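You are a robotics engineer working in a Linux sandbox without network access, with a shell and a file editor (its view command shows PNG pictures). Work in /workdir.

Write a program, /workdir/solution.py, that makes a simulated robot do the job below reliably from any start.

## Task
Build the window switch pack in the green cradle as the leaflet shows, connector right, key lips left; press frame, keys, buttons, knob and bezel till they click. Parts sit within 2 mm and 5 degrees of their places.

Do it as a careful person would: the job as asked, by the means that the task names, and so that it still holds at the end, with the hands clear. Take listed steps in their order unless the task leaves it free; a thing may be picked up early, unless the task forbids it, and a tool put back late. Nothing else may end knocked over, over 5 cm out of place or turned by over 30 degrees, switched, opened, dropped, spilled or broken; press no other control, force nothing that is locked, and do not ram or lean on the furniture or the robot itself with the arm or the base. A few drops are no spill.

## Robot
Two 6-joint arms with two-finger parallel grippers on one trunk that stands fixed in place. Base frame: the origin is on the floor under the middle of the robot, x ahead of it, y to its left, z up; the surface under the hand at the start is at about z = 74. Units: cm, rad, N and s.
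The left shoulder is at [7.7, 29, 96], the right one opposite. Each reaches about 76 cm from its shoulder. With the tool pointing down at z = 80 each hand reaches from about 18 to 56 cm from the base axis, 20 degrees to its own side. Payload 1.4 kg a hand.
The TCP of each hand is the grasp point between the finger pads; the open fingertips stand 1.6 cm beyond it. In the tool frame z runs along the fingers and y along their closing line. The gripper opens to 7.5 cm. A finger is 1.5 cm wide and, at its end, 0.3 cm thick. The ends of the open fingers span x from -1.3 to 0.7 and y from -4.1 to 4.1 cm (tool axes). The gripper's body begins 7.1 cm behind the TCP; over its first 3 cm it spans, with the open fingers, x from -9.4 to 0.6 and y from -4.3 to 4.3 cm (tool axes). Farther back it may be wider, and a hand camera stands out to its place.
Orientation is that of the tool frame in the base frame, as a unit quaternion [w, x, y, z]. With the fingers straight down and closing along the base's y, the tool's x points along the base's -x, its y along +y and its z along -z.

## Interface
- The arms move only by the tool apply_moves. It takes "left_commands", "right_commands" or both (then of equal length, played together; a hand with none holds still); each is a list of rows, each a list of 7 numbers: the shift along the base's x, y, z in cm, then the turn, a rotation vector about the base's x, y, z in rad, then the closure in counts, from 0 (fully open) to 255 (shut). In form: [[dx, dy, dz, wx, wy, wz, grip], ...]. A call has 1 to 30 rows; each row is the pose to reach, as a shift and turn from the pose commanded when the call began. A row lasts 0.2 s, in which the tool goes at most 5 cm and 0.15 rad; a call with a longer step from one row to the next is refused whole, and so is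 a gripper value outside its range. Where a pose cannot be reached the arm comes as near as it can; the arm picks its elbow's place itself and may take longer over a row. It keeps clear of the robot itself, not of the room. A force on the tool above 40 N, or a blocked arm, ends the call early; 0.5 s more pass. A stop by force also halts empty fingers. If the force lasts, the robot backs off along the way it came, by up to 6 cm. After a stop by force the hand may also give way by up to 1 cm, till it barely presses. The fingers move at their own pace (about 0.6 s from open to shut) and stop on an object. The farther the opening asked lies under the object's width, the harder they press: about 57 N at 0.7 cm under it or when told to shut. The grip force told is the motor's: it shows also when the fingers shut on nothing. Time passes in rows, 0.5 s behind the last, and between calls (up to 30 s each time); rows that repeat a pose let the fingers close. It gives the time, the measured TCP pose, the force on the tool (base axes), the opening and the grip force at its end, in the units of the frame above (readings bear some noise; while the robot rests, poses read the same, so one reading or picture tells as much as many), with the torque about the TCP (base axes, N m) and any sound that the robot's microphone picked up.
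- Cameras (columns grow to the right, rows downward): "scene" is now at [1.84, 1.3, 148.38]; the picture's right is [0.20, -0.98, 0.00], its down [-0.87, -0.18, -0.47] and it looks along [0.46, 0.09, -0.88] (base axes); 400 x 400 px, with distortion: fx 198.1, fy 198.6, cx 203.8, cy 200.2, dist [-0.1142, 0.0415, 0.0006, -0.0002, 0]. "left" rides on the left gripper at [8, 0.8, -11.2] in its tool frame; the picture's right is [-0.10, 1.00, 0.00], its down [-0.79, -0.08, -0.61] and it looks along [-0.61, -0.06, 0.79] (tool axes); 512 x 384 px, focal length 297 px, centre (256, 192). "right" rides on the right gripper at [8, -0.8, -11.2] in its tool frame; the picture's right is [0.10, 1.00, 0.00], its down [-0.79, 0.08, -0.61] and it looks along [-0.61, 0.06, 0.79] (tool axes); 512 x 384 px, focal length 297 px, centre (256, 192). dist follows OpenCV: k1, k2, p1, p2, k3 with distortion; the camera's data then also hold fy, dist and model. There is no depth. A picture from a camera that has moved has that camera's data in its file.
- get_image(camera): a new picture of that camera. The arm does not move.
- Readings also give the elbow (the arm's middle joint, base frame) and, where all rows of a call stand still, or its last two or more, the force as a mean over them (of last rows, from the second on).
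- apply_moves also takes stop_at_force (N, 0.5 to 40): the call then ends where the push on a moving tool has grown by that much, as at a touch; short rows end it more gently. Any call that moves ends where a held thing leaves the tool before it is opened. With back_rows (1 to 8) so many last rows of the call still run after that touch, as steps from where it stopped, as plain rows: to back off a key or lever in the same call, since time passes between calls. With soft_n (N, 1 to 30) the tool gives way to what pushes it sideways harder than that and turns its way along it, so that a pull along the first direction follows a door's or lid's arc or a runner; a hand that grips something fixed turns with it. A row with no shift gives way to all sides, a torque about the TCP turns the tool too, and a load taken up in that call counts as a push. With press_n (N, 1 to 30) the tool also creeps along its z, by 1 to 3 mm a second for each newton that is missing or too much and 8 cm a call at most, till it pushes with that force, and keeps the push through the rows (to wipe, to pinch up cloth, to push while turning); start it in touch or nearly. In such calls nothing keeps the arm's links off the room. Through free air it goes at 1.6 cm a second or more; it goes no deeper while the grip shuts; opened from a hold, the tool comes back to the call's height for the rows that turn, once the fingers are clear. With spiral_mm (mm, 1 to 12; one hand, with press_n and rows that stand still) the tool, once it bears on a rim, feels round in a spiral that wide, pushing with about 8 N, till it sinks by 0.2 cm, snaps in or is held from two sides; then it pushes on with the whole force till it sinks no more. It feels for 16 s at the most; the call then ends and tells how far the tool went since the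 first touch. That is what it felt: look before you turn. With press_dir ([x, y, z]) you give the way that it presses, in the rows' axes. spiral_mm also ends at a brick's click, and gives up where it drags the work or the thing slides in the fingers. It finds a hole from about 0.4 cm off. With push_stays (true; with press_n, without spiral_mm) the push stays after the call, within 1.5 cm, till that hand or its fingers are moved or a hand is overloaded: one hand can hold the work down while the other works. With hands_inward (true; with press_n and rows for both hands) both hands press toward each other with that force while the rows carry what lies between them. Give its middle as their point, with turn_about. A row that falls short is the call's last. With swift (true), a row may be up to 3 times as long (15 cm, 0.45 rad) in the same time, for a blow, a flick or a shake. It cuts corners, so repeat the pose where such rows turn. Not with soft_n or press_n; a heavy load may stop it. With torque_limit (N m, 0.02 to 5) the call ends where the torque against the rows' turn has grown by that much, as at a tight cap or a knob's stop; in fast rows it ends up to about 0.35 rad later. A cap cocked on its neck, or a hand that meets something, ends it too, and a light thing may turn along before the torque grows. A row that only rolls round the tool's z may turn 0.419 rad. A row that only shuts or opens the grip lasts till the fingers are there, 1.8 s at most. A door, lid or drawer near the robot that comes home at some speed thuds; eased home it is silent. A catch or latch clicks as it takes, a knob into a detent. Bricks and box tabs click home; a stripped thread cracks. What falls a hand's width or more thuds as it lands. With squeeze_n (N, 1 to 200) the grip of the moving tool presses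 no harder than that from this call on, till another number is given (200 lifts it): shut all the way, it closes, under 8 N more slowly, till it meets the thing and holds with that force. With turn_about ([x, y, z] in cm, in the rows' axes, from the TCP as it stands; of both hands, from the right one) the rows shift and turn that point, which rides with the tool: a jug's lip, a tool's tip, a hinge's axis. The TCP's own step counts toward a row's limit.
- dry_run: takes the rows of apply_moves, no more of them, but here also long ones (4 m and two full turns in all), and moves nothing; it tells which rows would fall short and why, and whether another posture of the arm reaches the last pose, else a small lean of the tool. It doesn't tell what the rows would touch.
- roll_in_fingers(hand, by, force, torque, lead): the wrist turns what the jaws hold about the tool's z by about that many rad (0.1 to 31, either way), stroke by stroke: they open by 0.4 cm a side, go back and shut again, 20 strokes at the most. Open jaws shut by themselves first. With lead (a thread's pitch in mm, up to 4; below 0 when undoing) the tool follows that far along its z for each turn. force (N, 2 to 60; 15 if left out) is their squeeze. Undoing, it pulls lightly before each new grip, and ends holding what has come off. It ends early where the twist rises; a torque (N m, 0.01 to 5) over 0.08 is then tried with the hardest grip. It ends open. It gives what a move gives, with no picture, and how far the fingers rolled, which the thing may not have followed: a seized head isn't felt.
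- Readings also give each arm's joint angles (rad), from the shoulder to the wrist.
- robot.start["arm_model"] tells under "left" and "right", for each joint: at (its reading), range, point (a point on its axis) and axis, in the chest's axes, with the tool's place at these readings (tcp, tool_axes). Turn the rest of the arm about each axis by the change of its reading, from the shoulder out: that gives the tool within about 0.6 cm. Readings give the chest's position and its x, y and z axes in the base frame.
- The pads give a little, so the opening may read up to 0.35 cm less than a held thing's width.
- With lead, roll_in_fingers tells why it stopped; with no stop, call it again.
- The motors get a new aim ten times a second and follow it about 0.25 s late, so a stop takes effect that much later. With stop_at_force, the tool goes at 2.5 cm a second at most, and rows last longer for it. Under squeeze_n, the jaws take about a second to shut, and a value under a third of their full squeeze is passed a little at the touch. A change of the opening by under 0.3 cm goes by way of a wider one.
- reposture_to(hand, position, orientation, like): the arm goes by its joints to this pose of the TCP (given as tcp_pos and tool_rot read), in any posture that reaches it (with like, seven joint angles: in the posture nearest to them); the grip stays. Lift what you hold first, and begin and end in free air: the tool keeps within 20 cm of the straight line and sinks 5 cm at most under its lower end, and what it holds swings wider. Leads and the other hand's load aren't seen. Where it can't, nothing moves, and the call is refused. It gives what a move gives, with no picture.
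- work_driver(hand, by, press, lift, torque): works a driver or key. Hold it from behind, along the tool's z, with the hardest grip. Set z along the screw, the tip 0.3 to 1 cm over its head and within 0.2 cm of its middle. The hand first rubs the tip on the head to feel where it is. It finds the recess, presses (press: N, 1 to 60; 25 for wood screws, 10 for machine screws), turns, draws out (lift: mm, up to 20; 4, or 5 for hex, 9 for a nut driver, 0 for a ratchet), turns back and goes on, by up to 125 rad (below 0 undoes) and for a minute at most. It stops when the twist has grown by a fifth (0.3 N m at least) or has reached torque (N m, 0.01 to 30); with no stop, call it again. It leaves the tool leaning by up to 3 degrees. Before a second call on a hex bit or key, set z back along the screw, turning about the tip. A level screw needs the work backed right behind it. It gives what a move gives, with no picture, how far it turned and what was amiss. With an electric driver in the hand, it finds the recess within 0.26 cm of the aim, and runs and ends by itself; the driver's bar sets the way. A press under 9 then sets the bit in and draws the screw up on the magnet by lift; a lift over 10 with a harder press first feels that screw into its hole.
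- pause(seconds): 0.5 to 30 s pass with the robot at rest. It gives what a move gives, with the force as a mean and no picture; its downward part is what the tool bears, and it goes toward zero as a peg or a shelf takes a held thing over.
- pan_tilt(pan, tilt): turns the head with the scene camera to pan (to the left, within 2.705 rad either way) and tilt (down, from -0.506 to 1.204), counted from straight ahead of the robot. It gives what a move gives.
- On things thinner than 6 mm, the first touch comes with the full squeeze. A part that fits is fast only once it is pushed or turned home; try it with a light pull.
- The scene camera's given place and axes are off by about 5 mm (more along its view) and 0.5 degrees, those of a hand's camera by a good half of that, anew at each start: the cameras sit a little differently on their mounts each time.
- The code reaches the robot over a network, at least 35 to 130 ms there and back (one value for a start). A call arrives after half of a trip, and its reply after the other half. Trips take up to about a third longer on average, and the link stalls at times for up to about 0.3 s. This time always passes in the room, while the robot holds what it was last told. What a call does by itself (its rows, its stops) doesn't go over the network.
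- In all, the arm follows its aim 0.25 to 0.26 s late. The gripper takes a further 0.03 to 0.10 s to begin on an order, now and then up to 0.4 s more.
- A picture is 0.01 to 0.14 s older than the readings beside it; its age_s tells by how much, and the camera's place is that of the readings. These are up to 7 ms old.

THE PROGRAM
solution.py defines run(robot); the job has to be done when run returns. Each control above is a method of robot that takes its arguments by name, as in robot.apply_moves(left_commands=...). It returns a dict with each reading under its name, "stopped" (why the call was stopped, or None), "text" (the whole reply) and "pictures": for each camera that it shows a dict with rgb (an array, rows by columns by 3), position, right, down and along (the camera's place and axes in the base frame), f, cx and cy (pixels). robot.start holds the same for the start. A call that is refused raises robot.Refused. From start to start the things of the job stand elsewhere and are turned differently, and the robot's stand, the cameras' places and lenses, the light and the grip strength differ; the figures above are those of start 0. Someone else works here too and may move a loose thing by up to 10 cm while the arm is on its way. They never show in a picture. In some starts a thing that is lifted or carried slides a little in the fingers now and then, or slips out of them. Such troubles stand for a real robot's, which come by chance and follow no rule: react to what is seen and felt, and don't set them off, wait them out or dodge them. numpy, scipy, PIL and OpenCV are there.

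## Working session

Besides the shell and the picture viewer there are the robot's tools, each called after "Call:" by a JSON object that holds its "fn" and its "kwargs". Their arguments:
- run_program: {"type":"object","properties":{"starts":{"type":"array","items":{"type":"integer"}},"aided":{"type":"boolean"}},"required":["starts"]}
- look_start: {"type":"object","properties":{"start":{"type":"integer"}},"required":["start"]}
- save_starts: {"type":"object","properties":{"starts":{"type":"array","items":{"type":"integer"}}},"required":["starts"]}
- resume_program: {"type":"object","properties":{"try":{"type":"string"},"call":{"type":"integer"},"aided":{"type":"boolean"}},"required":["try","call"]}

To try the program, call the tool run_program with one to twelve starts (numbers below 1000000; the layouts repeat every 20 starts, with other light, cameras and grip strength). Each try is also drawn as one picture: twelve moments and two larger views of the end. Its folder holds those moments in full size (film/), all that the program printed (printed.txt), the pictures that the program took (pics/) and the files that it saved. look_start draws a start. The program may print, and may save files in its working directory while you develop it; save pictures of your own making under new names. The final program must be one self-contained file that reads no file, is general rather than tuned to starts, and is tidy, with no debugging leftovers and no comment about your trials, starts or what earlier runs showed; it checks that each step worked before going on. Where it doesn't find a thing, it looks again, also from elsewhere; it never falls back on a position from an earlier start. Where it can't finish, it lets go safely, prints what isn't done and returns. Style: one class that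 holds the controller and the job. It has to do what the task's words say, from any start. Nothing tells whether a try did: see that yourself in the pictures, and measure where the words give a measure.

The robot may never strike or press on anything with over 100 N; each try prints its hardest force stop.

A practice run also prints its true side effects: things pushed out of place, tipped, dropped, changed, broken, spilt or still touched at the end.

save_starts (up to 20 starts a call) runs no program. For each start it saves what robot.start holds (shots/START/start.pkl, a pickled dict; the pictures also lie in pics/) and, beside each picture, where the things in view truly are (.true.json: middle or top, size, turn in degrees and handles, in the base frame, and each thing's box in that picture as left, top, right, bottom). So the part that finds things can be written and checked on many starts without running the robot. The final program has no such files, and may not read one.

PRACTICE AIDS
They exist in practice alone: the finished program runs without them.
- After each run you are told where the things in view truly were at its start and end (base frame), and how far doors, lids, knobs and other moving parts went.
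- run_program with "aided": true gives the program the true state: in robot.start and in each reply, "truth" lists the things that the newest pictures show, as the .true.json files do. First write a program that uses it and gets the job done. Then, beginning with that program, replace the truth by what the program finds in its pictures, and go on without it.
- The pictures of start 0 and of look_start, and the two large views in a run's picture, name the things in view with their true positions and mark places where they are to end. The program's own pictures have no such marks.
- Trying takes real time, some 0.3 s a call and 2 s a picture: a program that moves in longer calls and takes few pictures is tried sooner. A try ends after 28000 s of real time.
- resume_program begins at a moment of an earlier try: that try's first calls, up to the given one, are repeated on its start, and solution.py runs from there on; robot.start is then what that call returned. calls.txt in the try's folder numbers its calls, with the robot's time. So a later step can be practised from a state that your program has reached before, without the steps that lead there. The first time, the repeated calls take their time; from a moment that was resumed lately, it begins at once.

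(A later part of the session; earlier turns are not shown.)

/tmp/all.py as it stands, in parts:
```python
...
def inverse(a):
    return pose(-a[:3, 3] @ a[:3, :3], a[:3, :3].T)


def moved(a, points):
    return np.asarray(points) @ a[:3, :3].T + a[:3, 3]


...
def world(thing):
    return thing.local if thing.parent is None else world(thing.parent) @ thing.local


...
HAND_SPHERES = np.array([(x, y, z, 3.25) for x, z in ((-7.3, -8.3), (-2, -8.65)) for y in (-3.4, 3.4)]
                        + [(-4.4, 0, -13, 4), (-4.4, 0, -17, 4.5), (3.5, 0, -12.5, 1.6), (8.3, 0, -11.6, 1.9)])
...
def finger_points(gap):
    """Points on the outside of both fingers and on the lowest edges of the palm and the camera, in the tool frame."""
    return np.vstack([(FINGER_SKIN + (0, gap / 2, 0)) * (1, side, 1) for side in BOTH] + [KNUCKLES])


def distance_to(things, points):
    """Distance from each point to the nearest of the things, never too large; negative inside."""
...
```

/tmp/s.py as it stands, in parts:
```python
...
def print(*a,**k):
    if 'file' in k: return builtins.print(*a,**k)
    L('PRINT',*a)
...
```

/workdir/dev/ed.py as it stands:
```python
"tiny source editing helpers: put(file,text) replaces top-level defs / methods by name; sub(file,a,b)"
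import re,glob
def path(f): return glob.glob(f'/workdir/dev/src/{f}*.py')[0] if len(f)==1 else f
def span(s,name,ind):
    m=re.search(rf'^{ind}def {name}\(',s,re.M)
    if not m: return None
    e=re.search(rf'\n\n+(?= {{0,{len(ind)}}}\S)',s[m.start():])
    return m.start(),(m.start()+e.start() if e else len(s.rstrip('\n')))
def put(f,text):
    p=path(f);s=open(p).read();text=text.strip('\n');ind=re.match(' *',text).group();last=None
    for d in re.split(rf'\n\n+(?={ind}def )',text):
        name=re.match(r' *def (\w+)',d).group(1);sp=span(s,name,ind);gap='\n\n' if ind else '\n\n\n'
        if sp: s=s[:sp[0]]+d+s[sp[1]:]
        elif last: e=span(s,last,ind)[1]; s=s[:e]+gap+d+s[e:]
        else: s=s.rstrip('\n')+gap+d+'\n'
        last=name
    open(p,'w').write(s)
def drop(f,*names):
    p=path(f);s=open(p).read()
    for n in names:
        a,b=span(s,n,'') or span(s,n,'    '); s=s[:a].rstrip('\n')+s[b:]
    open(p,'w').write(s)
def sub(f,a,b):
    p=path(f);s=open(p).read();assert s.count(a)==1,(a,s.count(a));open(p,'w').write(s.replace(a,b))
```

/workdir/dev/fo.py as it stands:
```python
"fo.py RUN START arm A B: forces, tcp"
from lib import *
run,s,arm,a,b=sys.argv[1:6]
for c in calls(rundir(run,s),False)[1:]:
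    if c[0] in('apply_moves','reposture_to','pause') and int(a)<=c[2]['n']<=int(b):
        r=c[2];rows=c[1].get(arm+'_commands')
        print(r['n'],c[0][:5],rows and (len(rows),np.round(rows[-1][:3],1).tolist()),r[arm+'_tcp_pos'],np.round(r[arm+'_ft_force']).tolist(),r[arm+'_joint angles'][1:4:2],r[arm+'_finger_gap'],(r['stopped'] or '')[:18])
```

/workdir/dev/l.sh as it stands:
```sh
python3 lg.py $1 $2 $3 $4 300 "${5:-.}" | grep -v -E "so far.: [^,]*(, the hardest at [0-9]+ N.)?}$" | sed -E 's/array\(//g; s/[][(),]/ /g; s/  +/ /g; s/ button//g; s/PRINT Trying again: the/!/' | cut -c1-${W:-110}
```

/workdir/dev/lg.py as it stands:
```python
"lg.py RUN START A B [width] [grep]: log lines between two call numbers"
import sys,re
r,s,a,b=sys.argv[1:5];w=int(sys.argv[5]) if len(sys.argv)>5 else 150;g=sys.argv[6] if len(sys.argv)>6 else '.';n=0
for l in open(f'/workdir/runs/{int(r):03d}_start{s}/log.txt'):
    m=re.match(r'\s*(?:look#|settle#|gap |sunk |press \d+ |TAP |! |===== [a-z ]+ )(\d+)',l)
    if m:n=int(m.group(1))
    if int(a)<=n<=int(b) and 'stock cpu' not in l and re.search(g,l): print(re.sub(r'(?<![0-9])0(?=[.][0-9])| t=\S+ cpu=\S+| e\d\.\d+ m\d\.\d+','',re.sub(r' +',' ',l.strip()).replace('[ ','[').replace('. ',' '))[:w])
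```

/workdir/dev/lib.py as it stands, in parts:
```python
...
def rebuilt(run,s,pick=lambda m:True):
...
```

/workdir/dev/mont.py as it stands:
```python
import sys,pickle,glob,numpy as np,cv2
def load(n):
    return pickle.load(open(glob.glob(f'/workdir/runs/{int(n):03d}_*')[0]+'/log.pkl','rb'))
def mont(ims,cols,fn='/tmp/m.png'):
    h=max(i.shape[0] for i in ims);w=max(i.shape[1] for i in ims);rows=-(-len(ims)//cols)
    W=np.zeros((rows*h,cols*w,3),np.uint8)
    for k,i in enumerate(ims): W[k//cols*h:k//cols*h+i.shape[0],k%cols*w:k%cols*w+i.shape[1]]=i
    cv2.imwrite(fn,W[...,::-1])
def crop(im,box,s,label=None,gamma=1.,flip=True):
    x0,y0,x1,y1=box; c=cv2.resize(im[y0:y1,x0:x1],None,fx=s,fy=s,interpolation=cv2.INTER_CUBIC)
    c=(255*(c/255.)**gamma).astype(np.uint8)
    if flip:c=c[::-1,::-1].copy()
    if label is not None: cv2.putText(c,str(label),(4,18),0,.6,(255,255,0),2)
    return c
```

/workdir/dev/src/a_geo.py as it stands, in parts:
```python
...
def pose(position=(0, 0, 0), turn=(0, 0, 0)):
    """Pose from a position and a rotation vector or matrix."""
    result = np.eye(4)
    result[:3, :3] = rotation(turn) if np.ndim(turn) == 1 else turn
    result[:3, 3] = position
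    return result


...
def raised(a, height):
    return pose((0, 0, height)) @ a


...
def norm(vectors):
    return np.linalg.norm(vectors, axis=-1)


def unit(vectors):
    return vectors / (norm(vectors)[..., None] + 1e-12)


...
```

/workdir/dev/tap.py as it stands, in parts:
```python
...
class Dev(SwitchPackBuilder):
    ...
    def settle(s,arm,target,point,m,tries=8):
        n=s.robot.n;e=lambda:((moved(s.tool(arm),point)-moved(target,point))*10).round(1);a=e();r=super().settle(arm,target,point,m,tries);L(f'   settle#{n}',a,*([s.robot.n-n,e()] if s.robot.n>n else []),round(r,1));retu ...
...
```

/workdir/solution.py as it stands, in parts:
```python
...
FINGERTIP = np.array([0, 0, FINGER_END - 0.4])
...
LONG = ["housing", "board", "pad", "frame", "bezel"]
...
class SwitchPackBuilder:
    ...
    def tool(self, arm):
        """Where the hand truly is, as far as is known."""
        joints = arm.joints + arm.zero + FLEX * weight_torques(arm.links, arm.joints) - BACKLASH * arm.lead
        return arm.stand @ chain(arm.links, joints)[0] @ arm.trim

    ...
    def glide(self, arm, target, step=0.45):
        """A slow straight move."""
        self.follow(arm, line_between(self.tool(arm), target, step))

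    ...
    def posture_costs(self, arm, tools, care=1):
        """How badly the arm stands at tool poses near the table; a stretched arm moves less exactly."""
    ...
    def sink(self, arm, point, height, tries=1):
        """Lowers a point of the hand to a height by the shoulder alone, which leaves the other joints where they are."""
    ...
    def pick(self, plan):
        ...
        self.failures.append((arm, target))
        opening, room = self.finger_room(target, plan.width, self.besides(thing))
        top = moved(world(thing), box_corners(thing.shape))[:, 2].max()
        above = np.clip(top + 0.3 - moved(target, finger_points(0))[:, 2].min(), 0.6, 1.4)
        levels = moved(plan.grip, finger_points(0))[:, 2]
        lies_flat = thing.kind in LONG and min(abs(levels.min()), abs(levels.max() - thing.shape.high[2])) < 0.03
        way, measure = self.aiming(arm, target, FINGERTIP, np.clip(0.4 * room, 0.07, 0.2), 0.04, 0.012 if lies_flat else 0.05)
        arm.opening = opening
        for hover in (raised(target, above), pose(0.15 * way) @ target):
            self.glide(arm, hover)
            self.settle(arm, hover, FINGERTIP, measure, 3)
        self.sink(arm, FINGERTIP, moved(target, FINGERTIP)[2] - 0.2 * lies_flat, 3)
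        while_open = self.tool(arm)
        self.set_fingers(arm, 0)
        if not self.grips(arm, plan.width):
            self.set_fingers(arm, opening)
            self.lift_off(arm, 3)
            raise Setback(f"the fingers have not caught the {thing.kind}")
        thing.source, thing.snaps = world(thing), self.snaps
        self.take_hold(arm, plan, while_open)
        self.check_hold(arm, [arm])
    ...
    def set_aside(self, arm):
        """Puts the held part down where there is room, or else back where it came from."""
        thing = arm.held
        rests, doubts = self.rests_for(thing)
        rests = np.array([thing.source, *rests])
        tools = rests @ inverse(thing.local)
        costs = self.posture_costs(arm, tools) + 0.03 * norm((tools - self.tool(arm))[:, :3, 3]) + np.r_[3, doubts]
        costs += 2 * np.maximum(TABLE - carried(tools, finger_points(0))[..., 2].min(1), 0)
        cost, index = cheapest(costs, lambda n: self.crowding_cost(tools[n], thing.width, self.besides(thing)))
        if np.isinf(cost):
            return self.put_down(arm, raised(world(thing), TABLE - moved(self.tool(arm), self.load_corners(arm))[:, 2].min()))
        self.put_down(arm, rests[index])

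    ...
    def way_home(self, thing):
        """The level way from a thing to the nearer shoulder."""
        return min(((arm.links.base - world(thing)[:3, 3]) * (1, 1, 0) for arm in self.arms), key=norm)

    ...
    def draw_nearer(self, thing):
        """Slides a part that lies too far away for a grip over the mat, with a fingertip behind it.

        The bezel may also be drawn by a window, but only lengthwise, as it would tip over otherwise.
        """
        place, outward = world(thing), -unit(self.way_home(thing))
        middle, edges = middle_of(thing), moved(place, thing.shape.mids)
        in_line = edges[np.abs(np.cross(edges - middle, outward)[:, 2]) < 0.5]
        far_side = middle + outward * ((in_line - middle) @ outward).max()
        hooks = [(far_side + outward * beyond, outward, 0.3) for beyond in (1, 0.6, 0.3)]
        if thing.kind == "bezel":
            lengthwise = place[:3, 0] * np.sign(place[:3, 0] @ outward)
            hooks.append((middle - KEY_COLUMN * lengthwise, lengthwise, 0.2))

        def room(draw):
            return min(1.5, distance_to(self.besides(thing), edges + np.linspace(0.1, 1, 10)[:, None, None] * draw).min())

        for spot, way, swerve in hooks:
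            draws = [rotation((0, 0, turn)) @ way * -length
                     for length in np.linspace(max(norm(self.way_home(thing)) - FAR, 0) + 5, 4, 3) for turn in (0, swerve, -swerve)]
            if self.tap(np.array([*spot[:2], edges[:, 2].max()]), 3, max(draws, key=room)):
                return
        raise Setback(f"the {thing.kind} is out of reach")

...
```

```bash
cd /workdir/dev; cat lib.py | sed -n 18,60p; sed -n '/^def grips_on/,/^def [a-z]/p' src/*.py; sed -n '/^def distance_to/,/^def [a-z]/p' src/*.py; sed -n '/^def cheapest/,/^def [a-z]/p' src/*.py; cat > t.py <<'E'
from lib import *
for b,m,V in rebuilt('28','71',lambda m:m['n'] in (242,264,689,718)):
    H=m['arms'][0]['hand'];print(m['n'],(inverse(b.bench.local)@H).round(2)[:3].tolist())
    c=moved(H,HAND_SPHERES[:,:3])
    for t in b.things:
        d=distance_to([t],c)-HAND_SPHERES[:,3];f=distance_to([t],moved(H,finger_points(1.0)))
        if d.min()<1.5 or f.min()<.6: print('   ',t.kind,moved(inverse(b.bench.local),world(t)[:3,3]).round(1),d.argmin(),d.min().round(2),f.min().round(2))
E
python3 t.py
```

```text
        P=np.vstack(allp); box=np.r_[np.maximum(P.min(0)-10,0),P.max(0)+10].astype(int)
    if box is not None: im=im[int(box[1]*s):int(box[3]*s),int(box[0]*s):int(box[2]*s)]
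    return im[::-1,::-1].copy() if flip else im
def calls(d,pics=True):
    f=open(d+'/calls.pkl','rb');out=[];files=sorted(glob.glob(d+'/pics/*.png'),key=lambda x:int(os.path.basename(x).split('_')[0]))[3:]
    while True:
        try: c=pickle.load(f)
        except Exception: return out
        if c[0]=='get_image':
            for cam,p in c[2]['pictures'].items():
                p['file']=files.pop(0); assert cam in p['file']
                if pics: p['rgb']=cv2.imread(p['file'])[...,::-1]
        out.append(c)
def state(run,s,n):
    "builder with arms' readings after call n, and things of the last look"
    C=calls(rundir(run,s),False)
    class R: start=C[0][2]
    b=SwitchPackBuilder(R);b.C=C
    for c in C[1:]:
        if c[0]=='mark': b.m=c[1]
        elif c[0]!='dry_run':
            if c[2]['n']>n: b.next=c;break
            if c[0]!='get_image': b.note(c[2])
    return b
def looks(run,s,pick=lambda m:True):
    "yields (mark, views, things, scene) with the logged poses"
    C=calls(rundir(run,s),False);gains={}
    for i,c in enumerate(C):
        if c[0]=='mark' and c[1]['tag']=='look' and pick(c[1]):
            m=c[1];things=[node(t['pose'],shape=SHAPES[t['kind']],kind=t['kind'],t=t) for t in m['things']];F=[];P=[]
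            for t in things: t.lit=not t.t['held'] or t.t['built'] or t.kind in LONG
            for a in m['arms']:
                h=node(a['hand']);F+=[node(pose((0,sd*a['gap']/2,0)),h,f,kind='finger') for sd,f in zip(BOTH,FINGERS)];P.append(node(np.eye(4),h,PALM,kind='palm'))
            V=[]
            for g,cam in zip([x for x in C[max(i-6,0):i] if x[0]=='get_image'][-len(m['cams']):],m['cams']):
                (name,p),=g[2]['pictures'].items();v=picture_view({**p,'rgb':cv2.imread(p['file'])[...,::-1]},gains.get(name));gains[name]=v.gains
                v.local=v.prior=cam;v.usable[288:]=0;v.usable*=~silhouettes(v,F,2);v.name=name;v.cam=(run,s,name);v.truth=g[2].get('truth');V.append(v)
            yield m,V,things,things+F+P
def rebuilt(run,s,pick=lambda m:True):
    "yields (builder, mark, views) as they were just after each look"
    C=calls(rundir(run,s),False)
    class R: start=C[0][2]
    for m,V,things,scene in looks(run,s,pick):
def grips_on(kind):
    """The ways to hold a part: tool poses in its frame, widths, costs, and whether it can be built in so."""
    grips, low, high, pitches = [], SHAPES[kind].low, SHAPES[kind].high, np.radians(np.arange(-30, 51, 5))
    for rank, (places, facings, width, top, bites) in enumerate(HANDLES[kind.split()[-1]]):
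        for place, facing, bite, pitch in itertools.product(places, np.radians(facings), bites, pitches):
            x, y = np.append(place, 0)[:2]
            cost = (bites[0] - bite) * (2 + 12 * abs(pitch)) + 0.04 * abs(x) + abs(y) + 0.8 * (rank > 1)
            grips.append((grip_from_above(x, y, top - bite, facing, pitch), width, cost, rank == 0))
    if kind in LONG:
        width, top = HANDLES[kind][0][2:4]
        fallen = [(ON_TOP, width, top / 2 - min(0.9, high[2])), (ON_SIDE, top, width / 2 - 1.4), (ON_SIDE.T, top, width / 2 - 1.4)]
        for (lie, across, level), x, facing, pitch in itertools.product(fallen[:3 if top > 1 else 1], (-5.8, -4.2, -2.5, 2.5, 4.2, 5.8),
                                                                        np.radians(ALONG), pitches[2::2]):
            tool = pose((0, 0, top / 2), lie.T) @ grip_from_above(x, 0, level, facing, pitch)
            grips.append((tool, across, 0.2 * abs(abs(x) - 4.2) + 4 * abs(pitch) * (high[2] < 0.5), False))
    else:
        sides = [rotation((0, 0, yaw)) for yaw in np.radians(ALL_ROUND)] + [ON_SIDE, ON_SIDE.T]
        for side, pitch, rise in itertools.product(sides, np.radians(np.arange(5, 360, 15)), (0, 0.3) if kind == "pusher" else (0,)):
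            turn, middle = side @ tool_turn(0, pitch), (low + high) / 2 + (0, 0, rise)
            room = ((high - low) / 2 - FINGER_HALF * np.abs(turn[:, 0])) / np.abs(turn[:, 2]).clip(0.01)
            depth = min(0.4, room[np.abs(turn[:, 2]) > 0.6].min())
            grips.append((pose(middle + turn[:, 2] * (depth - FINGER_END), turn), abs(turn[:, 1] @ (high - low)),
                          0.2 + 0.4 * ("key" in kind and abs(turn[1, 1]) < 0.5), False))
    return Record(**dict(zip(("tools", "widths", "costs", "final"), map(np.array, zip(*grips)))))


# --------------------------------------------------------------------------------------------------------- the job

OPEN = 7.5
NARROW = 0.6
CLEAR, CRUISE = TABLE + 5.5, TABLE + 8  # heights that are safe at rest and on the move
HOVER = 2.6  # over a grip, where the hand stops to look at the part
STAND_OFF = pose((0, 0, -7))  # behind a grip in the air
FAR = 66  # from a shoulder; beyond this few grips are within reach
REGRIP = 1.2  # the cost of putting a part down and taking it anew
HAND_SIGMA = np.array([0.06, 0.06, 0.06, 0.003, 0.003, 0.003])  # how far a calibrated hand strays from its readings


class Setback(Exception):
    """A step did not work out; the job looks again and tries anew."""


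class SwitchPackBuilder:
    """Drives both arms by what the cameras show, and builds the pack."""

    def __init__(self, robot):
        self.robot = robot
        self.snaps = self.pops = self.setbacks = 0
        self.arms = []
        for name in ("left", "right"):
            links = arm_links(robot.start["arm_model"][name], np.round(robot.start["chest position"]))
            self.arms.append(Record(name=name, links=links, opening=OPEN, held=None, adrift=True, gains=None,
                                    zero=np.zeros(6), stand_error=np.zeros(5), stand=np.eye(4), trim=np.eye(4),
                                    lead=np.zeros(6), drag=DRAG.copy(), moves=np.zeros((2, 6)), views=[]))
        self.note(robot.start)
        for arm in self.arms:
            camera = picture_view(robot.start["pictures"][arm.name]).local
            arm.mount = node(inverse(chain(arm.links, arm.joints)[0]) @ camera, sigma=[0.25, 0.25, 0.4] + [0.003] * 3)
            arm.aim, arm.folded = arm.joints, folded_pose(arm.links, 0)
        self.bench = self.cradle = self.mat = self.doubt = self.clutter = self.promise = self.bare = None
        self.stray = None  # the kind of part that has given trouble, and so may lie anyhow
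        self.room = [node(np.eye(4), shape=SHAPES["chest"])]
        self.things, self.built, self.sightings, self.failures = [], [], [], []
        self.random = np.random.default_rng(0)

    # ------------------------------------------------------------------------------------------------------ moving

    def other(self, arm):
        return self.arms[arm is self.arms[0]]

    def note(self, reply):
        """Takes in the readings and counts clicks. The joint angles are rounded, so they are trimmed to the position."""
        self.reply = reply
        self.snaps += reply.get("heard", "").count("snap")
        self.pops += reply.get("heard", "").count("pop")
        for arm in self.arms:
            joints, tcp = np.array(reply[arm.name + "_joint angles"])[TURNING], np.array(reply[arm.name + "_tcp_pos"])
            lever = jacobian(arm.links, joints, tcp)[:3]
            miss = tcp - chain(arm.links, joints)[0][:3, 3]
            arm.joints = joints + lever.T @ np.linalg.solve(lever @ lever.T + 100 * np.eye(3), miss)
            arm.gap = reply[arm.name + "_finger_gap"]

    def tool(self, arm):
        """Where the hand truly is, as far as is known."""
        joints = arm.joints + arm.zero + FLEX * weight_torques(arm.links, arm.joints) - BACKLASH * arm.lead
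        return arm.stand @ chain(arm.links, joints)[0] @ arm.trim

    def readings_for(self, arm, tool):
        joints = self.reach(arm, tool @ inverse(arm.trim))[0]
        return joints - FLEX * weight_torques(arm.links, joints)

    def reach(self, arm, tools):
        """Joint angles for true tool poses, how far they stay from their limits, and the elbow's bend."""
        joints, slack = solve_joints(arm.links, inverse(arm.stand) @ tools)
        joints = joints - arm.zero
        limits = np.minimum(joints - arm.links.limits[:, 0], arm.links.limits[:, 1] - joints).min(-1)
        return joints, np.where(slack > -0.1, limits, -1), joints[..., 2] - arm.links.crook

    def friction(self, arm, joints):
        """How far each joint trails its aim."""
        return (FRICTION + 15 * np.abs(weight_torques(arm.links, joints))) / STIFFNESS

    def send(self, arm, aims):
        """Sends aims for the joints, one a row, with more rows between them where a step would be too long."""
        def steps(a, b):
            step = offset(chain(arm.links, a)[0], chain(arm.links, b)[0])
            stops = np.linspace(a, b, int(max(norm(step[:3]) / 4.9, norm(step[3:]) / 0.147, np.abs(b - a).max() / 0.2)) + 2)
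            return [b] if len(stops) == 2 else [aim for pair in itertools.pairwise(stops) for aim in steps(*pair)]

        lowest = np.maximum(arm.links.limits[:, 0] + 0.01, np.where(np.arange(6) == 2, arm.links.crook + LEAST_BEND - 0.02, -9))
        aims = [arm.aim, *np.clip(aims, lowest, arm.links.limits[:, 1] - 0.01)]
        aims = [aim for pair in itertools.pairwise(aims) for aim in steps(*pair)]
        for batch in np.array_split(aims, (len(aims) + 29) // 30):
            start, *goals = (chain(arm.links, aim)[0] for aim in [arm.aim, *batch])
            rows = [[*map(float, goal[:3, 3] - start[:3, 3]), *map(float, rotvec(goal[:3, :3] @ start[:3, :3].T)),
                     round(255 * (1 - arm.opening / OPEN))] for goal in goals]
            self.note(self.robot.apply_moves(**{arm.name + "_commands": rows}))
            arm.aim = batch[-1]
            if self.reply["stopped"] or any("out of reach" in key for key in self.reply):
                for halted in self.arms if self.reply["stopped"] else [arm]:
                    halted.aim, halted.adrift = halted.joints, True
                raise Setback(f"the {arm.name} arm stopped short: {self.reply['stopped'] or 'out of reach'}")

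    def anchor(self, arm):
        """Rows count from the last aim; this sets that aim to a known pose."""
        joints, tool = arm.joints, chain(arm.links, arm.joints)[0]
        turn = rotvec(tool[:3, :3])
        quaternion = [np.cos(norm(turn) / 2), *unit(turn) * np.sin(norm(turn) / 2)]
        self.note(self.robot.reposture_to(hand=arm.name, position=tool[:3, 3].tolist(), orientation=[*map(float, quaternion)],
                                          like=self.reply[arm.name + "_joint angles"]))
        arm.aim, arm.adrift = joints, False

    def follow(self, arm, tools, rest=1):
        """Leads the hand through true poses in free air. Each joint is aimed ahead by what its friction holds it back;
        what it still falls short by tunes the next moves.
        """
        aims, last, lead, run = [], arm.joints - BACKLASH * arm.lead, arm.lead, np.zeros(6)
        for tool in tools:
            joints = self.readings_for(arm, tool)
            lead = np.clip(lead + (joints - last) / 0.002, -1, 1)
            aims.append(joints + lead * (BACKLASH + self.friction(arm, joints) + np.where(lead > 0, *arm.drag)))
            last, run = joints, run * (run * (joints - last) > 0) + joints - last
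        self.send(arm, aims + aims[-1:] * rest)
        telling = np.array([run > 0.02, run < -0.02]) & (not arm.adrift)
        arm.lead, arm.moves = lead, arm.moves + telling
        short = np.clip((last + BACKLASH * lead - arm.joints) * lead, -0.01, 0.01)
        arm.drag += telling * short / np.minimum(arm.moves + 2, 10)

    def glide(self, arm, target, step=0.45):
        """A slow straight move."""
        self.follow(arm, line_between(self.tool(arm), target, step))

    def margins(self, arm, tools):
        """For each tool pose, what the arm has to spare (cm) toward the room, the other arm and its joints' limits."""
        return np.array([self.clearance(arm, tools) - 1.5, self.separation(arm, tools) - 3, 20 * self.reach(arm, tools)[1]])

    def best_route(self, arm, target):
        """The lowest and straightest route that is within reach and keeps clear of the room and of the other arm."""
        @functools.cache
        def route(level, side):
            aside = 10 * unit(np.cross((target - self.tool(arm))[:3, 3], (0, 0, 1)))
            return self.route(arm, target, CRUISE + (0, 5, 12)[level], (0 * aside, aside, -aside, np.array([0, 8, 0]))[side])

        def trouble(*choice):
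            shortfall = (2, 1, 2) @ np.maximum(-self.margins(arm, route(*choice)), 0)
            return shortfall.max() + 0.05 * shortfall.sum()

        return route(*cheapest(np.add.outer((0, 0.2, 0.4), (0, 0.4, 0.4, 0.4)), trouble)[1])

    def is_clear(self, arm, target):
        """Whether the route to a pose keeps off the other arm, or at least comes no nearer to it."""
        separation = self.separation(arm, self.best_route(arm, target))
        return separation.min() > min(separation[0] - 0.5, 0.7)

    def nudge(self, arm, steps):
        """Turns single joints by a few mrad with a short pulse, while friction holds the others."""
        way, friction = np.sign(steps), self.friction(arm, arm.joints)
        lead = np.where(way != 0, 0.8 * way, np.clip(arm.lead, -0.8, 0.8))
        steps = steps + BACKLASH * (lead - arm.lead)
        hold = arm.joints + lead * friction * (0.6, 0, 0, 0.25, 0.6, 0.6)
        pulse = arm.joints + way * (friction + (np.abs(steps) - (0.0008, 0, 0, 0.0027, 0.0005, 0.0003)) / 0.42)
        self.send(arm, [hold, np.where(way != 0, pulse, hold), hold + steps])
        arm.lead = lead

    def settle(self, arm, target, point, measure, tries=8):
        """Nudges the light joints until the hand is at the target; returns what is left, as a share of what is allowed.

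        measure turns the shift of the point (tool frame) and the turn of the hand into such shares.
        """
        scatter, light = np.array([1.5, 0, 0, 2.5, 1.7, 1.7]) / 1000, [0, 3, 4, 5]
        choices = [list(some) for count in range(1, 5) for some in itertools.combinations(light, count)]
        for left in range(tries, -1, -1):
            tool = self.tool(arm)
            miss = measure @ np.r_[moved(target, point) - moved(tool, point), rotvec(target[:3, :3] @ tool[:3, :3].T)]
            if norm(miss) < 1 or not left:
                break
            lever = measure @ jacobian(arm.links, arm.joints, moved(tool, point))
            best, steps = 0.95 * miss @ miss, np.zeros(6)
            for some in choices:
                part = lever[:, some]
                turns = np.clip(np.linalg.solve(part.T @ part + 600 * np.eye(len(some)), part.T @ miss), -0.018, 0.018)
                cost = norm(miss - part @ turns) ** 2 + 0.15 * ((part * scatter[some]) ** 2).sum() + 600 * turns @ turns
                if cost < best:
                    best, steps = cost, np.eye(6)[:, some] @ turns
< truncated lines 248-1226 >
...n(thing, step) for thing in candidates()), key=lambda plan: plan.cost)
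            if plan.cost > 9 and self.is_remote(plan.thing):
                self.forget(plan.thing)
                self.draw_nearer(plan.thing)
            elif np.isinf(plan.cost):
                self.forget(plan.thing)
                raise Setback(f"the {step.kind} is out of reach")
            elif self.inspect(plan):
                self.pick(plan)
                if plan.overturned:
                    self.set_aside(self.hand_over(plan.arm))
                elif plan.rest is None:
                    return plan.arm
                else:
                    self.put_down(plan.arm, plan.rest)
        raise Setback(f"no good grip on the {step.kind}")

    # ---------------------------------------------------------------------------------------------------- building

    def watch(self, worker, point):
        """Brings the other hand's camera to where it sees a point under the worker's hand from the side."""
        arm, tool = self.other(worker), self.tool(worker)
        tools, sights, cost = self.vantages(arm, point, 20, (256, 105), 15000)
        here = self.tool(arm)
        eye = here @ arm.mount.local
        pixel, depth = project(Record(focal=297, centre=np.array([256, 192])), point, eye)
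        if depth > 0 and (np.abs(pixel - (256, 100)) < (190, 55)).all():
            tools, sights = np.concatenate([tools, [here]]), np.vstack([sights, unit(eye[:3, 3] - point)])
            cost = np.r_[cost, 8 * np.log(norm(eye[:3, 3] - point) / 20) ** 2 - 0.3]
        centres, radii = self.outline(worker, raised(tool, -1.5))
        along = np.clip(sights @ (centres - point).T, 0, 25)
        blocked = (radii - norm(point + sights[:, None] * along[..., None] - centres))[:, radii > 1.7].max(1)
        room = np.min([self.separation(arm, tools, raised(tool, rise)) for rise in (-2.5, 3)], axis=0)
        own_sight = unit(moved(tool, worker.mount.local[:3, 3]) - point)
        cost = (cost + np.maximum(2 - room, 0) ** 2 + np.maximum(blocked + 1, 0) + 3 * (sights @ own_sight) ** 4
                + 8 * np.maximum(0.5 - sights[:, 2], 0))
        for vantage in tools[np.argsort(cost)[:15]]:
            if np.array_equal(vantage, here) and arm.opening == NARROW:
                return
            if self.is_clear(arm, vantage):
                arm.opening = NARROW
                return self.travel(arm, vantage, insist=True)

    def seated_tool(self, arm, step, height=0.0):
        """The hand's pose in which the held part is so high over its place."""
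        return raised(self.seat(step), height) @ inverse(arm.held.local)

    def align(self, arm, step, scatter):
        """Brings the held part just over its place by what both cameras show, and lowers it until it should be caught.

        After a miss, scatter (cm) makes it aim a little differently.
        """
        thing, guides = arm.held, [self.cradle, self.base_of(step)]
        aside = pose((*self.random.normal(0, scatter, 2), 0))
        self.watch(arm, self.seat(step)[:3, 3] + (0, 0, step.entry))
        self.check_hold(arm, self.arms, guides)
        if self.has_slid(arm) and self.setbacks < 3 or self.reach(arm, self.seated_tool(arm, step))[1] < 0:
            raise Setback(f"the {thing.kind} has slid in the fingers")
        thing.prior = thing.local
        way, measure = self.aiming(arm, self.seated_tool(arm, step, step.entry), thing.local[:3, 3], 0.05,
                                   *((0.009, 0.03) if step.kind in LONG else (0.04, 0.07)))
        for round_number in range(6):
            hover, point = aside @ pose(0.35 * way) @ self.seated_tool(arm, step, step.entry), thing.local[:3, 3]
            miss = moved(hover, point) - moved(self.tool(arm), point)
            if self.is_fast(thing) or round_number and self.settle(arm, hover, point, measure, 0) < 1.1 + 0.15 * round_number:
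                break
            if miss[2] > 0.3:
                self.lift_off(arm, miss[2] + 0.7)
            if norm(miss) > 0.5 or miss[2] > 0.3:
                self.glide(arm, hover, 0.3)
            self.settle(arm, hover, point, measure, 4)
            self.check_hold(arm, self.arms, guides, 0.3)
        self.sink(arm, thing.local[:3, 3], self.seat(step)[2, 3] + step.entry - 0.2)

    def insert(self, arm, step):
        """Sets the held part into its place, presses it till it clicks if it is to, and lets it go."""
        thing = arm.held
        thing.shape = SHAPES.get("lifted " + step.kind, thing.shape)
        for attempt in range(4):
            if not attempt or arm.adrift:
                self.travel(arm, self.seated_tool(arm, step, step.entry + 1.8))
            self.align(arm, step, 0.03 * attempt)
            for force in (1, 5, 10, 16):
                high = self.press(arm, self.seated_tool(arm, step), thing.local[:3, 3], force)
                entered = high < 0.65 * step.entry
                if self.is_fast(thing) if step.clicks else entered:
                    return self.let_go(arm)
                if force > 1 and not entered or arm.adrift:
                    break
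            if entered:
                return self.let_go(arm)
            self.lift_off(arm, step.entry + 1.5 - min(high, step.entry))
        raise Setback(f"the {step.kind} does not go in")

    def is_fast(self, thing):
        """Whether a click has been heard since the part was taken."""
        return self.snaps > thing.snaps

    def has_clicked(self, step):
        """Whether a click has been heard for each part that needs one, up to this step, and none has popped out since."""
        return self.snaps - self.pops >= sum(thing.step.clicks for thing in self.built) + step.clicks

    def tap(self, spot, force, draw=(0, 0, 0)):
        """Presses on a spot with the shut fingers, and tells whether it was within reach.

        To draw a far thing along, the hand may lie low and on its side.
        """
        pitches, rolls = (range(30, 70, 3), range(-60, 61, 15)) if any(draw) else (range(0, 46, 5), [0])
        yaws, pitches, rolls = np.radians(list(itertools.product(range(0, 360, 5), pitches, rolls))).T
        turns = tool_turn(yaws, pitches) @ [rotation((0, 0, roll)) for roll in rolls]
        tips = np.c_[-np.clip(turns[:, 2, :2] / 0.3, -1, 1) * (0.4, 0.2), np.full(len(turns), FINGER_END)]
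        tools = np.array([pose(spot - turn @ tip, turn) for turn, tip in zip(turns, tips)])

        def crowding(_, k):
            way = np.linspace(0, 1, 7)[:, None, None] * draw - (0, 0, 1.2 * any(draw))
            points, centres = moved(tools[k], finger_points(0)), moved(tools[k], HAND_SPHERES[:, :3])
            finger_room = distance_to(self.things, points[points[:, 2] > spot[2] + 0.5] + way).min()
            return 4 * max(0.5 - min(finger_room, (distance_to(self.things, centres + way) - HAND_SPHERES[:, 3]).min()), 0)

        flatness = 8 * any(draw) * (1 + turns[:, 2, 2])
        cost, (side, k) = cheapest(np.array([self.posture_costs(arm, tools) + flatness for arm in self.arms]), crowding)
        if np.isinf(cost):
            return False
        arm, hover = self.arms[side], raised(tools[k], 0.6)
        arm.opening = 0
        self.travel(arm, raised(hover, 1.6))
        self.look([arm])
        self.glide(arm, hover)
        self.settle(arm, hover, tips[k], np.diag([7, 7, 0, 10, 10, 10]), 3)
        self.press(arm, raised(tools[k], -0.1), tips[k], force, draw)
        self.glide(arm, raised(self.tool(arm), 0.3) @ pose((0, 0, -4 if any(draw) else -2.5)))
        return True

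    def seat_error(self, thing, step):
        """Looks at a part that should be in its place; returns how far from it its corners are, or None if it is not seen."""
        seat, corners, was_lost = self.seat(step), box_corners(thing.shape), not among(thing, self.things)
        self.set_free(thing, seat)
        thing.sigma = np.array([0.13, 0.13, 0.3, 0.05, 0.04, 0.03])
        views = self.look(self.arms, [thing, self.cradle])
        thing.local = raised(thing.local, max(0, seat[2, 3] - world(thing)[2, 3]))
        if thing.share > 0.5 and sum(explained(view, thing) for view in views) > 0:
            return moved(inverse(seat) @ world(thing), corners) - corners
        if was_lost:
            self.forget(thing)
        return None

    def secure(self, thing, step):
        """Presses a part that has left the hand at its place until it is home, and tells whether it is."""
        def is_home():
            return self.has_clicked(step) if step.clicks else error[:, 2].mean() < 0.2 and error[:, 2].max() < 0.35

        if step.clicks and self.has_clicked(step):
            return True
        for force, spot in [*itertools.product((10, 20) if step.clicks else (3,), PRESS_SPOTS[step.kind.split()[-1]]), (0, None)]:
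            error = self.seat_error(thing, step)
            if error is None or norm(error[:, :2]).mean() > 0.3:
                return False
            if force and not is_home():
                self.tap(moved(world(thing), spot), force)
            if is_home():
                return True
        for earlier in reversed(self.built):
            if self.pops and earlier.step.clicks and not self.has_clicked(step):
                self.tap(moved(world(earlier), PRESS_SPOTS[earlier.kind.split()[-1]][0]), 12)
        return is_home()

    def record(self, thing, step):
        """Makes a part that is home a piece of the pack, and drops what it covers from the map."""
        base, seat = self.base_of(step), self.seat(step)
        guides = any(later.base == step.kind for later in STEPS)
        thing.parent, thing.local, thing.step = base, inverse(world(base)) @ seat, step
        thing.sigma = np.array([0.03, 0.03, 0.01, 0.001, 0.001, 0.004]) if guides else None
        covered = [old for old in self.built if old.kind in ("board", "pad") and step.kind == "frame"
                   or old.kind == "pusher" and norm(old.step.seat[:2, 3] - step.seat[:2, 3]) < 0.1]
        self.things = [other for other in self.besides(thing) if not among(other, covered)] + [thing]
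        self.built.append(thing)

    def recover(self):
        """Takes the arms apart and empties the hands after a setback."""
        self.note(self.robot.pause(seconds=0.5))
        for arm in sorted(self.arms, key=lambda arm: arm.held is not None) * 2:
            if (arm.adrift or self.other(arm).adrift) and self.separation(arm, self.tool(arm)) < 3:
                with contextlib.suppress(Setback):
                    self.withdraw(arm)
        for arm in self.arms:
            self.hand_nodes(arm)
            if arm.held and self.is_fast(arm.held):
                self.let_go(arm)
            elif arm.held and arm.gap > min(0.3, arm.held.width - 0.3):
                thing = arm.held
                self.set_aside(arm)
                if self.setbacks > 1:
                    self.forget(thing)
            elif arm.held:
                self.forget(arm.held)
                arm.held = None

    def get_ready(self):
        for choice in (0, 0, 1, 0, 2):
            try:
                self.find_bench(choice)
                return self.calibrate_arms()
            except (Setback, self.robot.Refused) as setback:
                print(f"Looking again: {setback}.")
        raise Setback("the cradle was not found")

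    def over_cradle(self, thing):
        return (np.abs(moved(inverse(self.bench.local), world(thing)[:3, 3])[:2]) < (8, 3.5)).all()

    def build_in(self, step):
        """Does one step. A part that was lost over the cradle may have dropped into its place."""
        thing = None
        for self.setbacks in range(8):
            try:
                if self.setbacks:
                    self.stray = step.kind
                    self.recover()
                if thing and self.over_cradle(thing) and self.secure(thing, step):
                    return self.record(thing, step)
                thing = None
                arm = self.fetch(step)
                thing = arm.held
                self.insert(arm, step)
                if self.secure(thing, step):
                    return self.record(thing, step)
                thing = None
                raise Setback(f"the {step.kind} is not home")
            except (Setback, self.robot.Refused) as setback:
                print(f"Trying again: {setback}.")
        raise Setback(f"the {step.kind} could not be built in")

    def build(self):
        try:
            self.get_ready()
            for step in STEPS:
                self.build_in(step)
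            print("The switch pack is built.")
        except (Setback, self.robot.Refused) as setback:
            print(f"Giving up: {setback}. Not done: {', '.join(step.kind for step in STEPS[len(self.built):])}.")
            with contextlib.suppress(Setback, self.robot.Refused):
                self.recover()
        for arm in self.arms:
            with contextlib.suppress(Setback, self.robot.Refused):
                self.withdraw(arm)
def distance_to(things, points):
    """Distance from each point to the nearest of the things, never too large; negative inside."""
    nearest = np.full(points.shape[:-1], 99.0)
    for thing in things:
        low, high, local = thing.shape.low, thing.shape.high, moved(inverse(world(thing)), points)
        beyond = np.abs(local - (low + high) / 2) - (high - low) / 2
        distance = np.array(norm(np.maximum(beyond, 0)) + np.minimum(beyond.max(-1), 0))
        near = distance < 1.5
        if near.any():
            to_solids = [(local[near] @ part.normals.T - part.levels).max(-1) for part in thing.shape.solids]
            distance[near] = np.maximum(distance[near], np.min(to_solids, 0))
        nearest = np.minimum(nearest, distance)
    return nearest


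def eased(length):
def cheapest(costs, extra):
    """Cost and index of the cheapest option. extra(*index) is a further cost, worked out only where it can matter."""
    best = (np.inf, (0,) * costs.ndim)
    for index in zip(*np.unravel_index(np.argsort(costs, axis=None)[:400], costs.shape)):
        if costs[index] >= best[0]:
            break
        best = min(best, (costs[index] + extra(*index), index))
    return best


# ----------------------------------------------------------------------------------------------------------- grips

def grip_from_above(x, y, level, facing, pitch):
242 [[-0.38, -0.83, 0.41, 14.34], [-0.53, 0.56, 0.64, -7.15], [-0.76, 0.02, -0.65, 1.64]]
    pusher [15.  -6.1  0. ] 2 6.39 0.1
264 [[-0.63, -0.0, 0.78, 0.85], [-0.0, 1.0, 0.0, 1.34], [-0.78, 0.0, -0.63, 4.98]]
    pusher [2.2 1.3 3.4] 2 6.46 0.1
    frame [-0.  0.  2.] 7 4.58 0.39
689 [[-0.65, -0.02, 0.76, 5.05], [-0.02, 1.0, 0.0, 1.31], [-0.76, -0.01, -0.65, 5.59]]
    knob [-5.8  1.1  2.7] 7 1.42 2.2
    blue button [5.9 1.3 3.5] 3 6.56 -0.2
718 [[-0.62, -0.01, 0.79, 4.89], [-0.01, 1.0, 0.0, 1.34], [-0.79, -0.01, -0.62, 5.44]]
    knob [-5.8  1.2  2.6] 7 1.22 2.29
    blue button [5.9 1.3 3.4] 2 6.61 -0.2
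```

```bash
cd /workdir/dev; cat aims.py; python3 fo.py 028 71 left 716 724 | cut -c1-200; W=170 sh l.sh 028 71 695 724;  python3 aims.py 028 71 left 719 721 | cut -c1-200 | head -30
```

```text
from lib import *
run,s,h,a0,a1=sys.argv[1:6];C=calls(rundir(run,s),False)
class R: start=C[0][2]
b=SwitchPackBuilder(R);a=b.arms[h=='right'];aim=None
for c in C[1:]:
    if c[0]=='mark':
        if c[1]['tag']=='look' and int(a0)<=c[1]['n']<=int(a1): H=c[1]['arms'][h=='right']['hand'];print('   look',c[1]['n'],(c[1]['arms'][h=='right']['zero']*1e3).round(),'det %.1e %.1e'%(np.linalg.det(H)-1,np.linalg.det(c[1]['bench'])-1),['%s %.0e'%(t['kind'][:3],np.linalg.det(t['pose'])-1) for t in c[1]['things'] if abs(np.linalg.det(t['pose'])-1)>1e-6])
        continue
    if c[0]=='get_image': continue
    b.note(c[2])
    if c[0]=='reposture_to' and c[1]['hand']==h:
        q=np.array(c[1]['orientation']);aim=pose(c[1]['position'],unit(q[1:])*2*np.arccos(q[0]))
    if c[0]=='apply_moves' and h+'_commands' in c[1] and aim is not None:
        r=c[1][h+'_commands'][-1];aim=pose(aim[:3,3]+r[:3],rotation(r[3:6])@aim[:3,:3])
        if int(a0)<=c[2]['n']<=int(a1): print(c[2]['n'],len(c[1][h+'_commands']),a.joints,((solve_joints(a.links,aim)[0]-a.joints)*1e3).round())
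    if c[2].get('stopped'): aim=chain(a.links,a.joints)[0]
print(a.links.crook)
716 apply (3, [0.3, 0.1, 0.3]) [54.47, 5.42, 79.6] [-1.0, -1.0, -0.0] [0.761, 1.792] 1.32 
719 apply (5, [-0.4, 0.2, -1.6]) [54.43, 5.41, 79.43] [-1.0, 1.0, 2.0] [0.764, 1.792] 1.32 
720 apply (7, [-1.1, 0.1, -1.7]) [54.63, 5.19, 79.32] [-1.0, 1.0, 5.0] [0.775, 1.808] 1.32 
721 apply (2, [1.5, -0.7, 2.9]) [54.75, 5.13, 79.48] [-1.0, -1.0, 2.0] [0.773, 1.808] 1.32 
722 apply (9, [-3.5, 1.8, -5.4]) [54.62, 5.18, 79.19] [-2.0, 1.0, 7.0] [0.778, 1.798] 1.32 
723 apply (2, [3.4, -1.8, 5.2]) [54.75, 5.01, 79.48] [1.0, -0.0, 1.0] [0.775, 1.796] 1.32 
724 apply (5, [0.9, -0.2, 3.7]) [54.73, 5.2, 80.94] [-0.0, -0.0, -2.0] [0.735, 1.792] 1.32 
look#697 l -.1 -.4 -.1 -.2 0 -.1 r -.8 .3 .4 0 -0 -.1 *cra.93 *fra.85 sil.57 *blu.50 held .1 -0 -.5 .1 2.4 0 
settle#698 .4 -2 1 2 .5 .1 .4 .8
look#702 l .3 .2 .1 -.1 -.1 -0 r -.8 .3 .6 -0 -0 -.1 *cra.94 *fra.82 *blu.67 held .5 0 -.1 0 -0 0 
settle#702 2 -0 -.5 4.2
settle#702 2 -0 -.5 2 -.1 -.1 -.9 .5
look#706 l .2 -.3 .2 -.1 -.1 0 r -.8 .4 .6 -0 -0 -.1 *cra.94 *fra.82 *blu.60 held -1.3 -.1 .1 0 -0 -0 
settle#706 .8 -.9 -1.2 3.3
settle#706 .8 -.9 -1.2 2 -.4 .3 -2 .5
look#710 l 0 -.3 -.1 -0 -.1 0 r -.9 .4 .6 -0 -0 -.1 *cra.94 *fra.82 *blu.62 held -1 -0 .1 0 -0 -0 
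settle#710 .7 .6 -2.3 3.0
settle#710 .7 .6 -2.3 2 -.5 .4 -2 .5
look#714 l .1 -.2 -.1 -0 -.1 0 r -.9 .4 .6 -0 -0 -.1 *cra.95 *fra.83 *blu.63 held -1.1 -0 .1 -0 -0 -0 
settle#714 .4 .9 -2.5 2.7
settle#714 .4 .9 -2.5 2 -.5 .5 -2 .5
look#718 l .3 -.1 .1 -0 -.1 .1 r -.9 .5 .7 -0 -0 -.1 *cra.95 *fra.82 *blu.62 held -1.1 0 .1 0 -0 -0 
settle#718 .1 .5 -2.4 1.8
sunk 719 .1 0 6.2 .1 .7 .1 
press 1 721 5 .6 6.9 
press 5 723 5.6 .2 6.9 
719 5 [ 0.4   0.77  1.79 -0.29  1.29 -0.23] [-4. 28. -2. -3.  2. -3.]
720 7 [ 0.4   0.77  1.81 -0.35  1.28 -0.22] [-2. 41. 19. 10. -1.  6.]
721 2 [ 0.4   0.77  1.81 -0.35  1.28 -0.22] [0. 1. 0. 6. 2. 0.]
0.24043270421155347
```

```bash
cd /workdir/dev; S=260 python3 show.py 028 71 666:blue:2+ 697:blue:2+ 718:blue:2+ 718:blue:2; sed -n 158,232p src/g_see.py
```

```text
    def look(self, arms, focus=()):
        """Takes a picture with each arm's camera and corrects the hands and the things in view by them.

        Each thing that was compared gets, as its share, how much of its outline was found.
        """
        views = [self.picture(arm) for arm in arms]
        scene = self.things + [part for arm in self.arms for part in self.hand_nodes(arm)]
        pairs = []
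        for arm, view in zip(arms, views):
            self.attach(arm, view)
            view.scene = scene
            pairs += [(view, thing) for thing in self.landmarks(view, focus)]
            self.register(arm, [pair for pair in pairs if pair[0] is view and among(self.bench, lineage(pair[1]))], scene)
        free = [thing for thing in self.things if thing.sigma is not None and any(thing is pair[1] for pair in pairs)]
        for thing in free:
            held = among(thing, [arm.held for arm in self.arms])
            thing.before, thing.prior = thing.local, thing.prior if held else thing.local
            if held or max(thing.sigma[:3]) > 0.12:
                self.relocate(thing, [view for view, other in pairs if other is thing], scene)
        free = [arm.hand for arm in arms] + free
        result = fit(pairs, free, scene, (3, 1.5, 1.5))
        for thing in self.things:
            mine = [k for k, pair in enumerate(pairs) if pair[1] is thing]
            thing.count, thing.glare = result.count[mine].sum(), 0
            thing.share = result.share[mine] @ result.count[mine] / max(thing.count, 1)
        self.learn(arms, free, result.information)
        return views

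    def register(self, arm, pairs, scene):
        """Places the hand roughly by the things on the bench, searching wider while they do not agree."""
        hand, sigma = arm.hand, arm.hand.sigma
        best = (0.3, hand.local, sigma)
        rolls = (0, 0.08, -0.08, 0.15, -0.15) if norm(sigma[3:]) > 0.04 else (0,)
        for widening, roll in itertools.product((1, 4), rolls):
            hand.local, hand.sigma = hand.prior @ pose(turn=(0, 0, roll)), widening * sigma
            vague = 300 * (norm(hand.sigma[:3]) / 25 + norm(hand.sigma[3:]))
            result = fit(pairs, [hand], scene, (min(2.5 * vague, 60),) * int(vague > 4) + (12, 5) * int(vague > 10) + (4, 2))
            share = result.share @ result.count / (result.count.sum() + 20 * widening) - 0.02 * widening
            best = (share, hand.local, hand.sigma) if share > best[0] else best
            if share > 0.6 or result.count.sum() < 100 and len(rolls) == 1:
                break
        _, hand.local, hand.sigma = best

    def landmarks(self, view, focus):
        """The things that a picture shows best, and those of special interest."""
        sizes = []
        for thing in self.things:
            pixels, depth = project(view, moved(world(thing), thing.shape.mids[::3]))
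            visible = sample(view.usable, pixels) * (depth > 2) * (depth < 45)
            sizes.append(visible.sum() / max(depth.mean(), 10) ** 2 + among(thing, focus))
        return [self.things[k] for k in np.argsort(sizes)[::-1][:9] if sizes[k] > 0.008]

    def learn(self, arms, free, information):
        """Keeps what a fit has shown: how sure the things' places are now, and where the hands truly were."""
        prior = np.concatenate([np.square(item.sigma) for item in free]) ** -1
        doubt = np.linalg.inv(information + np.diag(prior))
        for thing, sigma in list(zip(free, np.sqrt(np.diag(doubt)).reshape(-1, 6)))[len(arms):]:
            if thing.share > (0.5 if thing.lit else 0.3):
                least = np.repeat([1, 1 / norm(thing.shape.high)], 3) * (0.1 if self.is_loose(thing) else 0.03)
                thing.sigma = np.minimum(thing.sigma, np.maximum(1.5 * sigma, least))
            else:
                thing.local = thing.before
        seen = [inverse(self.bench.local) @ arm.hand.local for arm in self.arms]
        for k, arm in enumerate(arms):
            own = slice(6 * k, 6 * k + 6)
            gained = (np.linalg.inv(doubt[own, own]) - np.diag(prior[own])) / 3
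            certainty = gained @ np.linalg.inv(np.eye(6) + np.diag(HAND_SIGMA ** 2) @ gained)
            joints = arm.joints + FLEX * weight_torques(arm.links, arm.joints) - BACKLASH * arm.lead
            if all(old[0] is not arm or np.abs(old[1] - joints).max() > 0.08 for old in self.sightings[-6:]):
                self.sightings.append((arm, joints, seen[arm is self.arms[1]], certainty))
        self.calibrate()
        for arm, local in zip(self.arms, seen):
            arm.hand.local = self.bench.local @ local
            if among(arm, arms):
                arm.trim = inverse(self.tool(arm)) @ arm.hand.local
```

View /tmp/m.png

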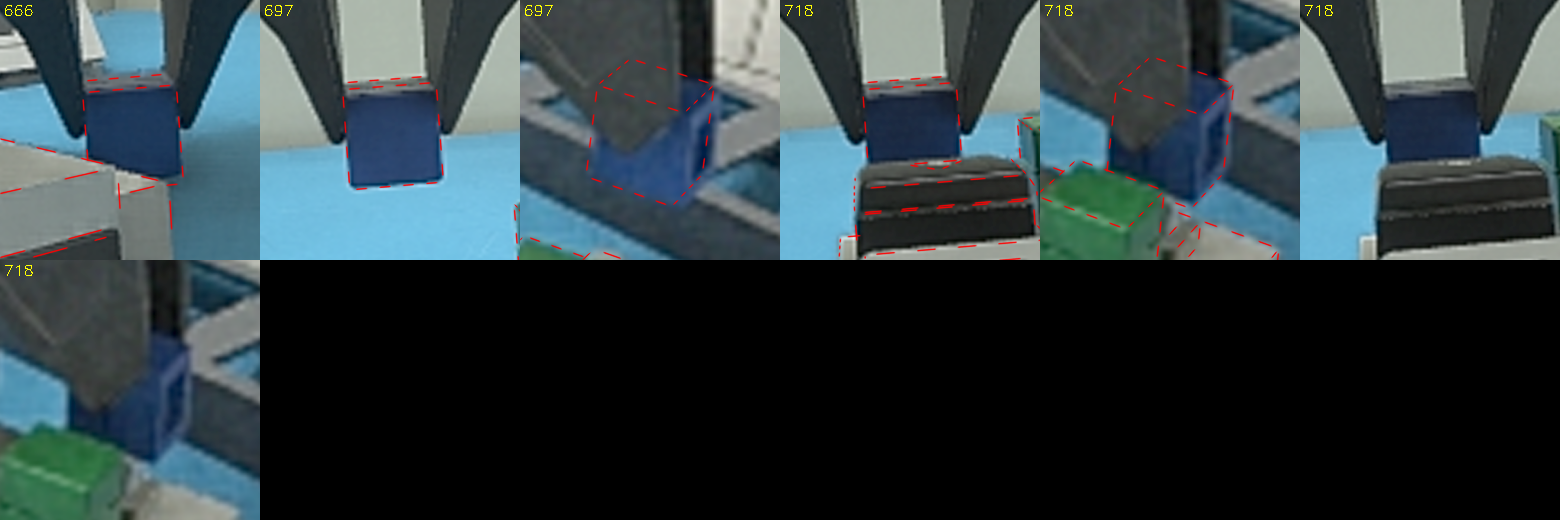

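```bash
cd /workdir/dev; grep -n -A3 "^def raised" src/a_geo.py; python3 - <<'E'
from ed import *
sub('i','''        for hover in (raised(target, above), pose(0.15 * way) @ target):
            self.glide(arm, hover)
            self.settle(arm, hover, FINGERTIP, measure, 3)
        self.sink(arm, FINGERTIP, moved(target, FINGERTIP)[2] - 0.2 * lies_flat, 3)
''','''        level = moved(target, FINGERTIP)[2] - 0.2 * lies_flat
        for _ in range(2):
            for hover in (raised(target, above), pose(0.15 * way) @ target):
                self.glide(arm, hover)
                self.settle(arm, hover, FINGERTIP, measure, 3)
            self.sink(arm, FINGERTIP, level, 3)
            if moved(self.tool(arm), FINGERTIP)[2] > level - 0.45:
                break
''')
sub('i','''        costs = self.posture_costs(arm, tools) + 0.03 * norm((tools - self.tool(arm))[:, :3, 3]) + np.r_[3, doubts]
''','''        costs = np.minimum(self.posture_costs(arm, tools), self.posture_costs(arm, raised(tools, 1)) + 3)
        costs += 0.03 * norm((tools - self.tool(arm))[:, :3, 3]) + np.r_[3, doubts]
''')
sub('i','''        place, outward = world(thing), -unit(self.way_home(thing))
''','''        if thing.kind not in LONG:
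            self.stray = thing.kind
        place, outward = world(thing), -unit(self.way_home(thing))
''')
E
cat src/*.py tap.py e13.py > ../solution.py; python3 chk.py; W=200 sh l.sh 028 71 494 530 | grep -v settle | cut -c1-200
```

```text
59:def raised(a, height):
60-    return pose((0, 0, height)) @ a
61-
62-
unused: ['os'] ['__init__', 'build']
===== black key 494 895.4
plan black key@ 10.5 -8.7 -0 96/1 s.00x0 'right' 24 2.5 True 
look#497 r -.2 -.1 -.4 -0 .1 0 *bla.93
gap 500 1.76 1.88 -.1 0 -.3 0 -.2 0 
look#501 r -.3 -.2 -.1 -.1 .1 -.1 *bla1.00 held .9 0 1 -.2 -.9 0 
look#504 r .4 -.4 -.2 -.1 .1 .1 *bla1.00 held .8 -0 1 -.1 -.6 -0 
look#509 r .4 -.7 -.6 -.1 .1 -0 *bla.91
plan black key@ -11 -19 -0. 90/0 s.91x45 'left' 25 .8 False 
look#512 l -.8 1 .6 -.1 .2 -0 *bla.90
! 513 apply_moves {'left hand out of reach approached as far as the arm can': "row 3 row 3: the arm would meet the robot's body; short by .4 cm and .0 rad "}
! left arm stopped short: out of reach.
plan black key@ -11 -19.1 -0 90/0 s.90x45 'left' 20 1.8 False 
look#519 l -.3 .9 .3 -.1 .2 0 *bla.91
gap 523 1.76 1.88 1 0 .4 0 .1 0 
look#524 l -1.1 .6 .5 -.2 .2 -0 *bla.99 held -1.3 -0 1.3 -.3 -.5 .1 
look#529 l -.1 -.2 -.2 0 -0 -.1 r -.7 .4 -.3 -0 .2 .1 *cra.93 *fra.68 sil.48 *bla.96 held -1 -0 1 -.2 -.5 .1 
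```

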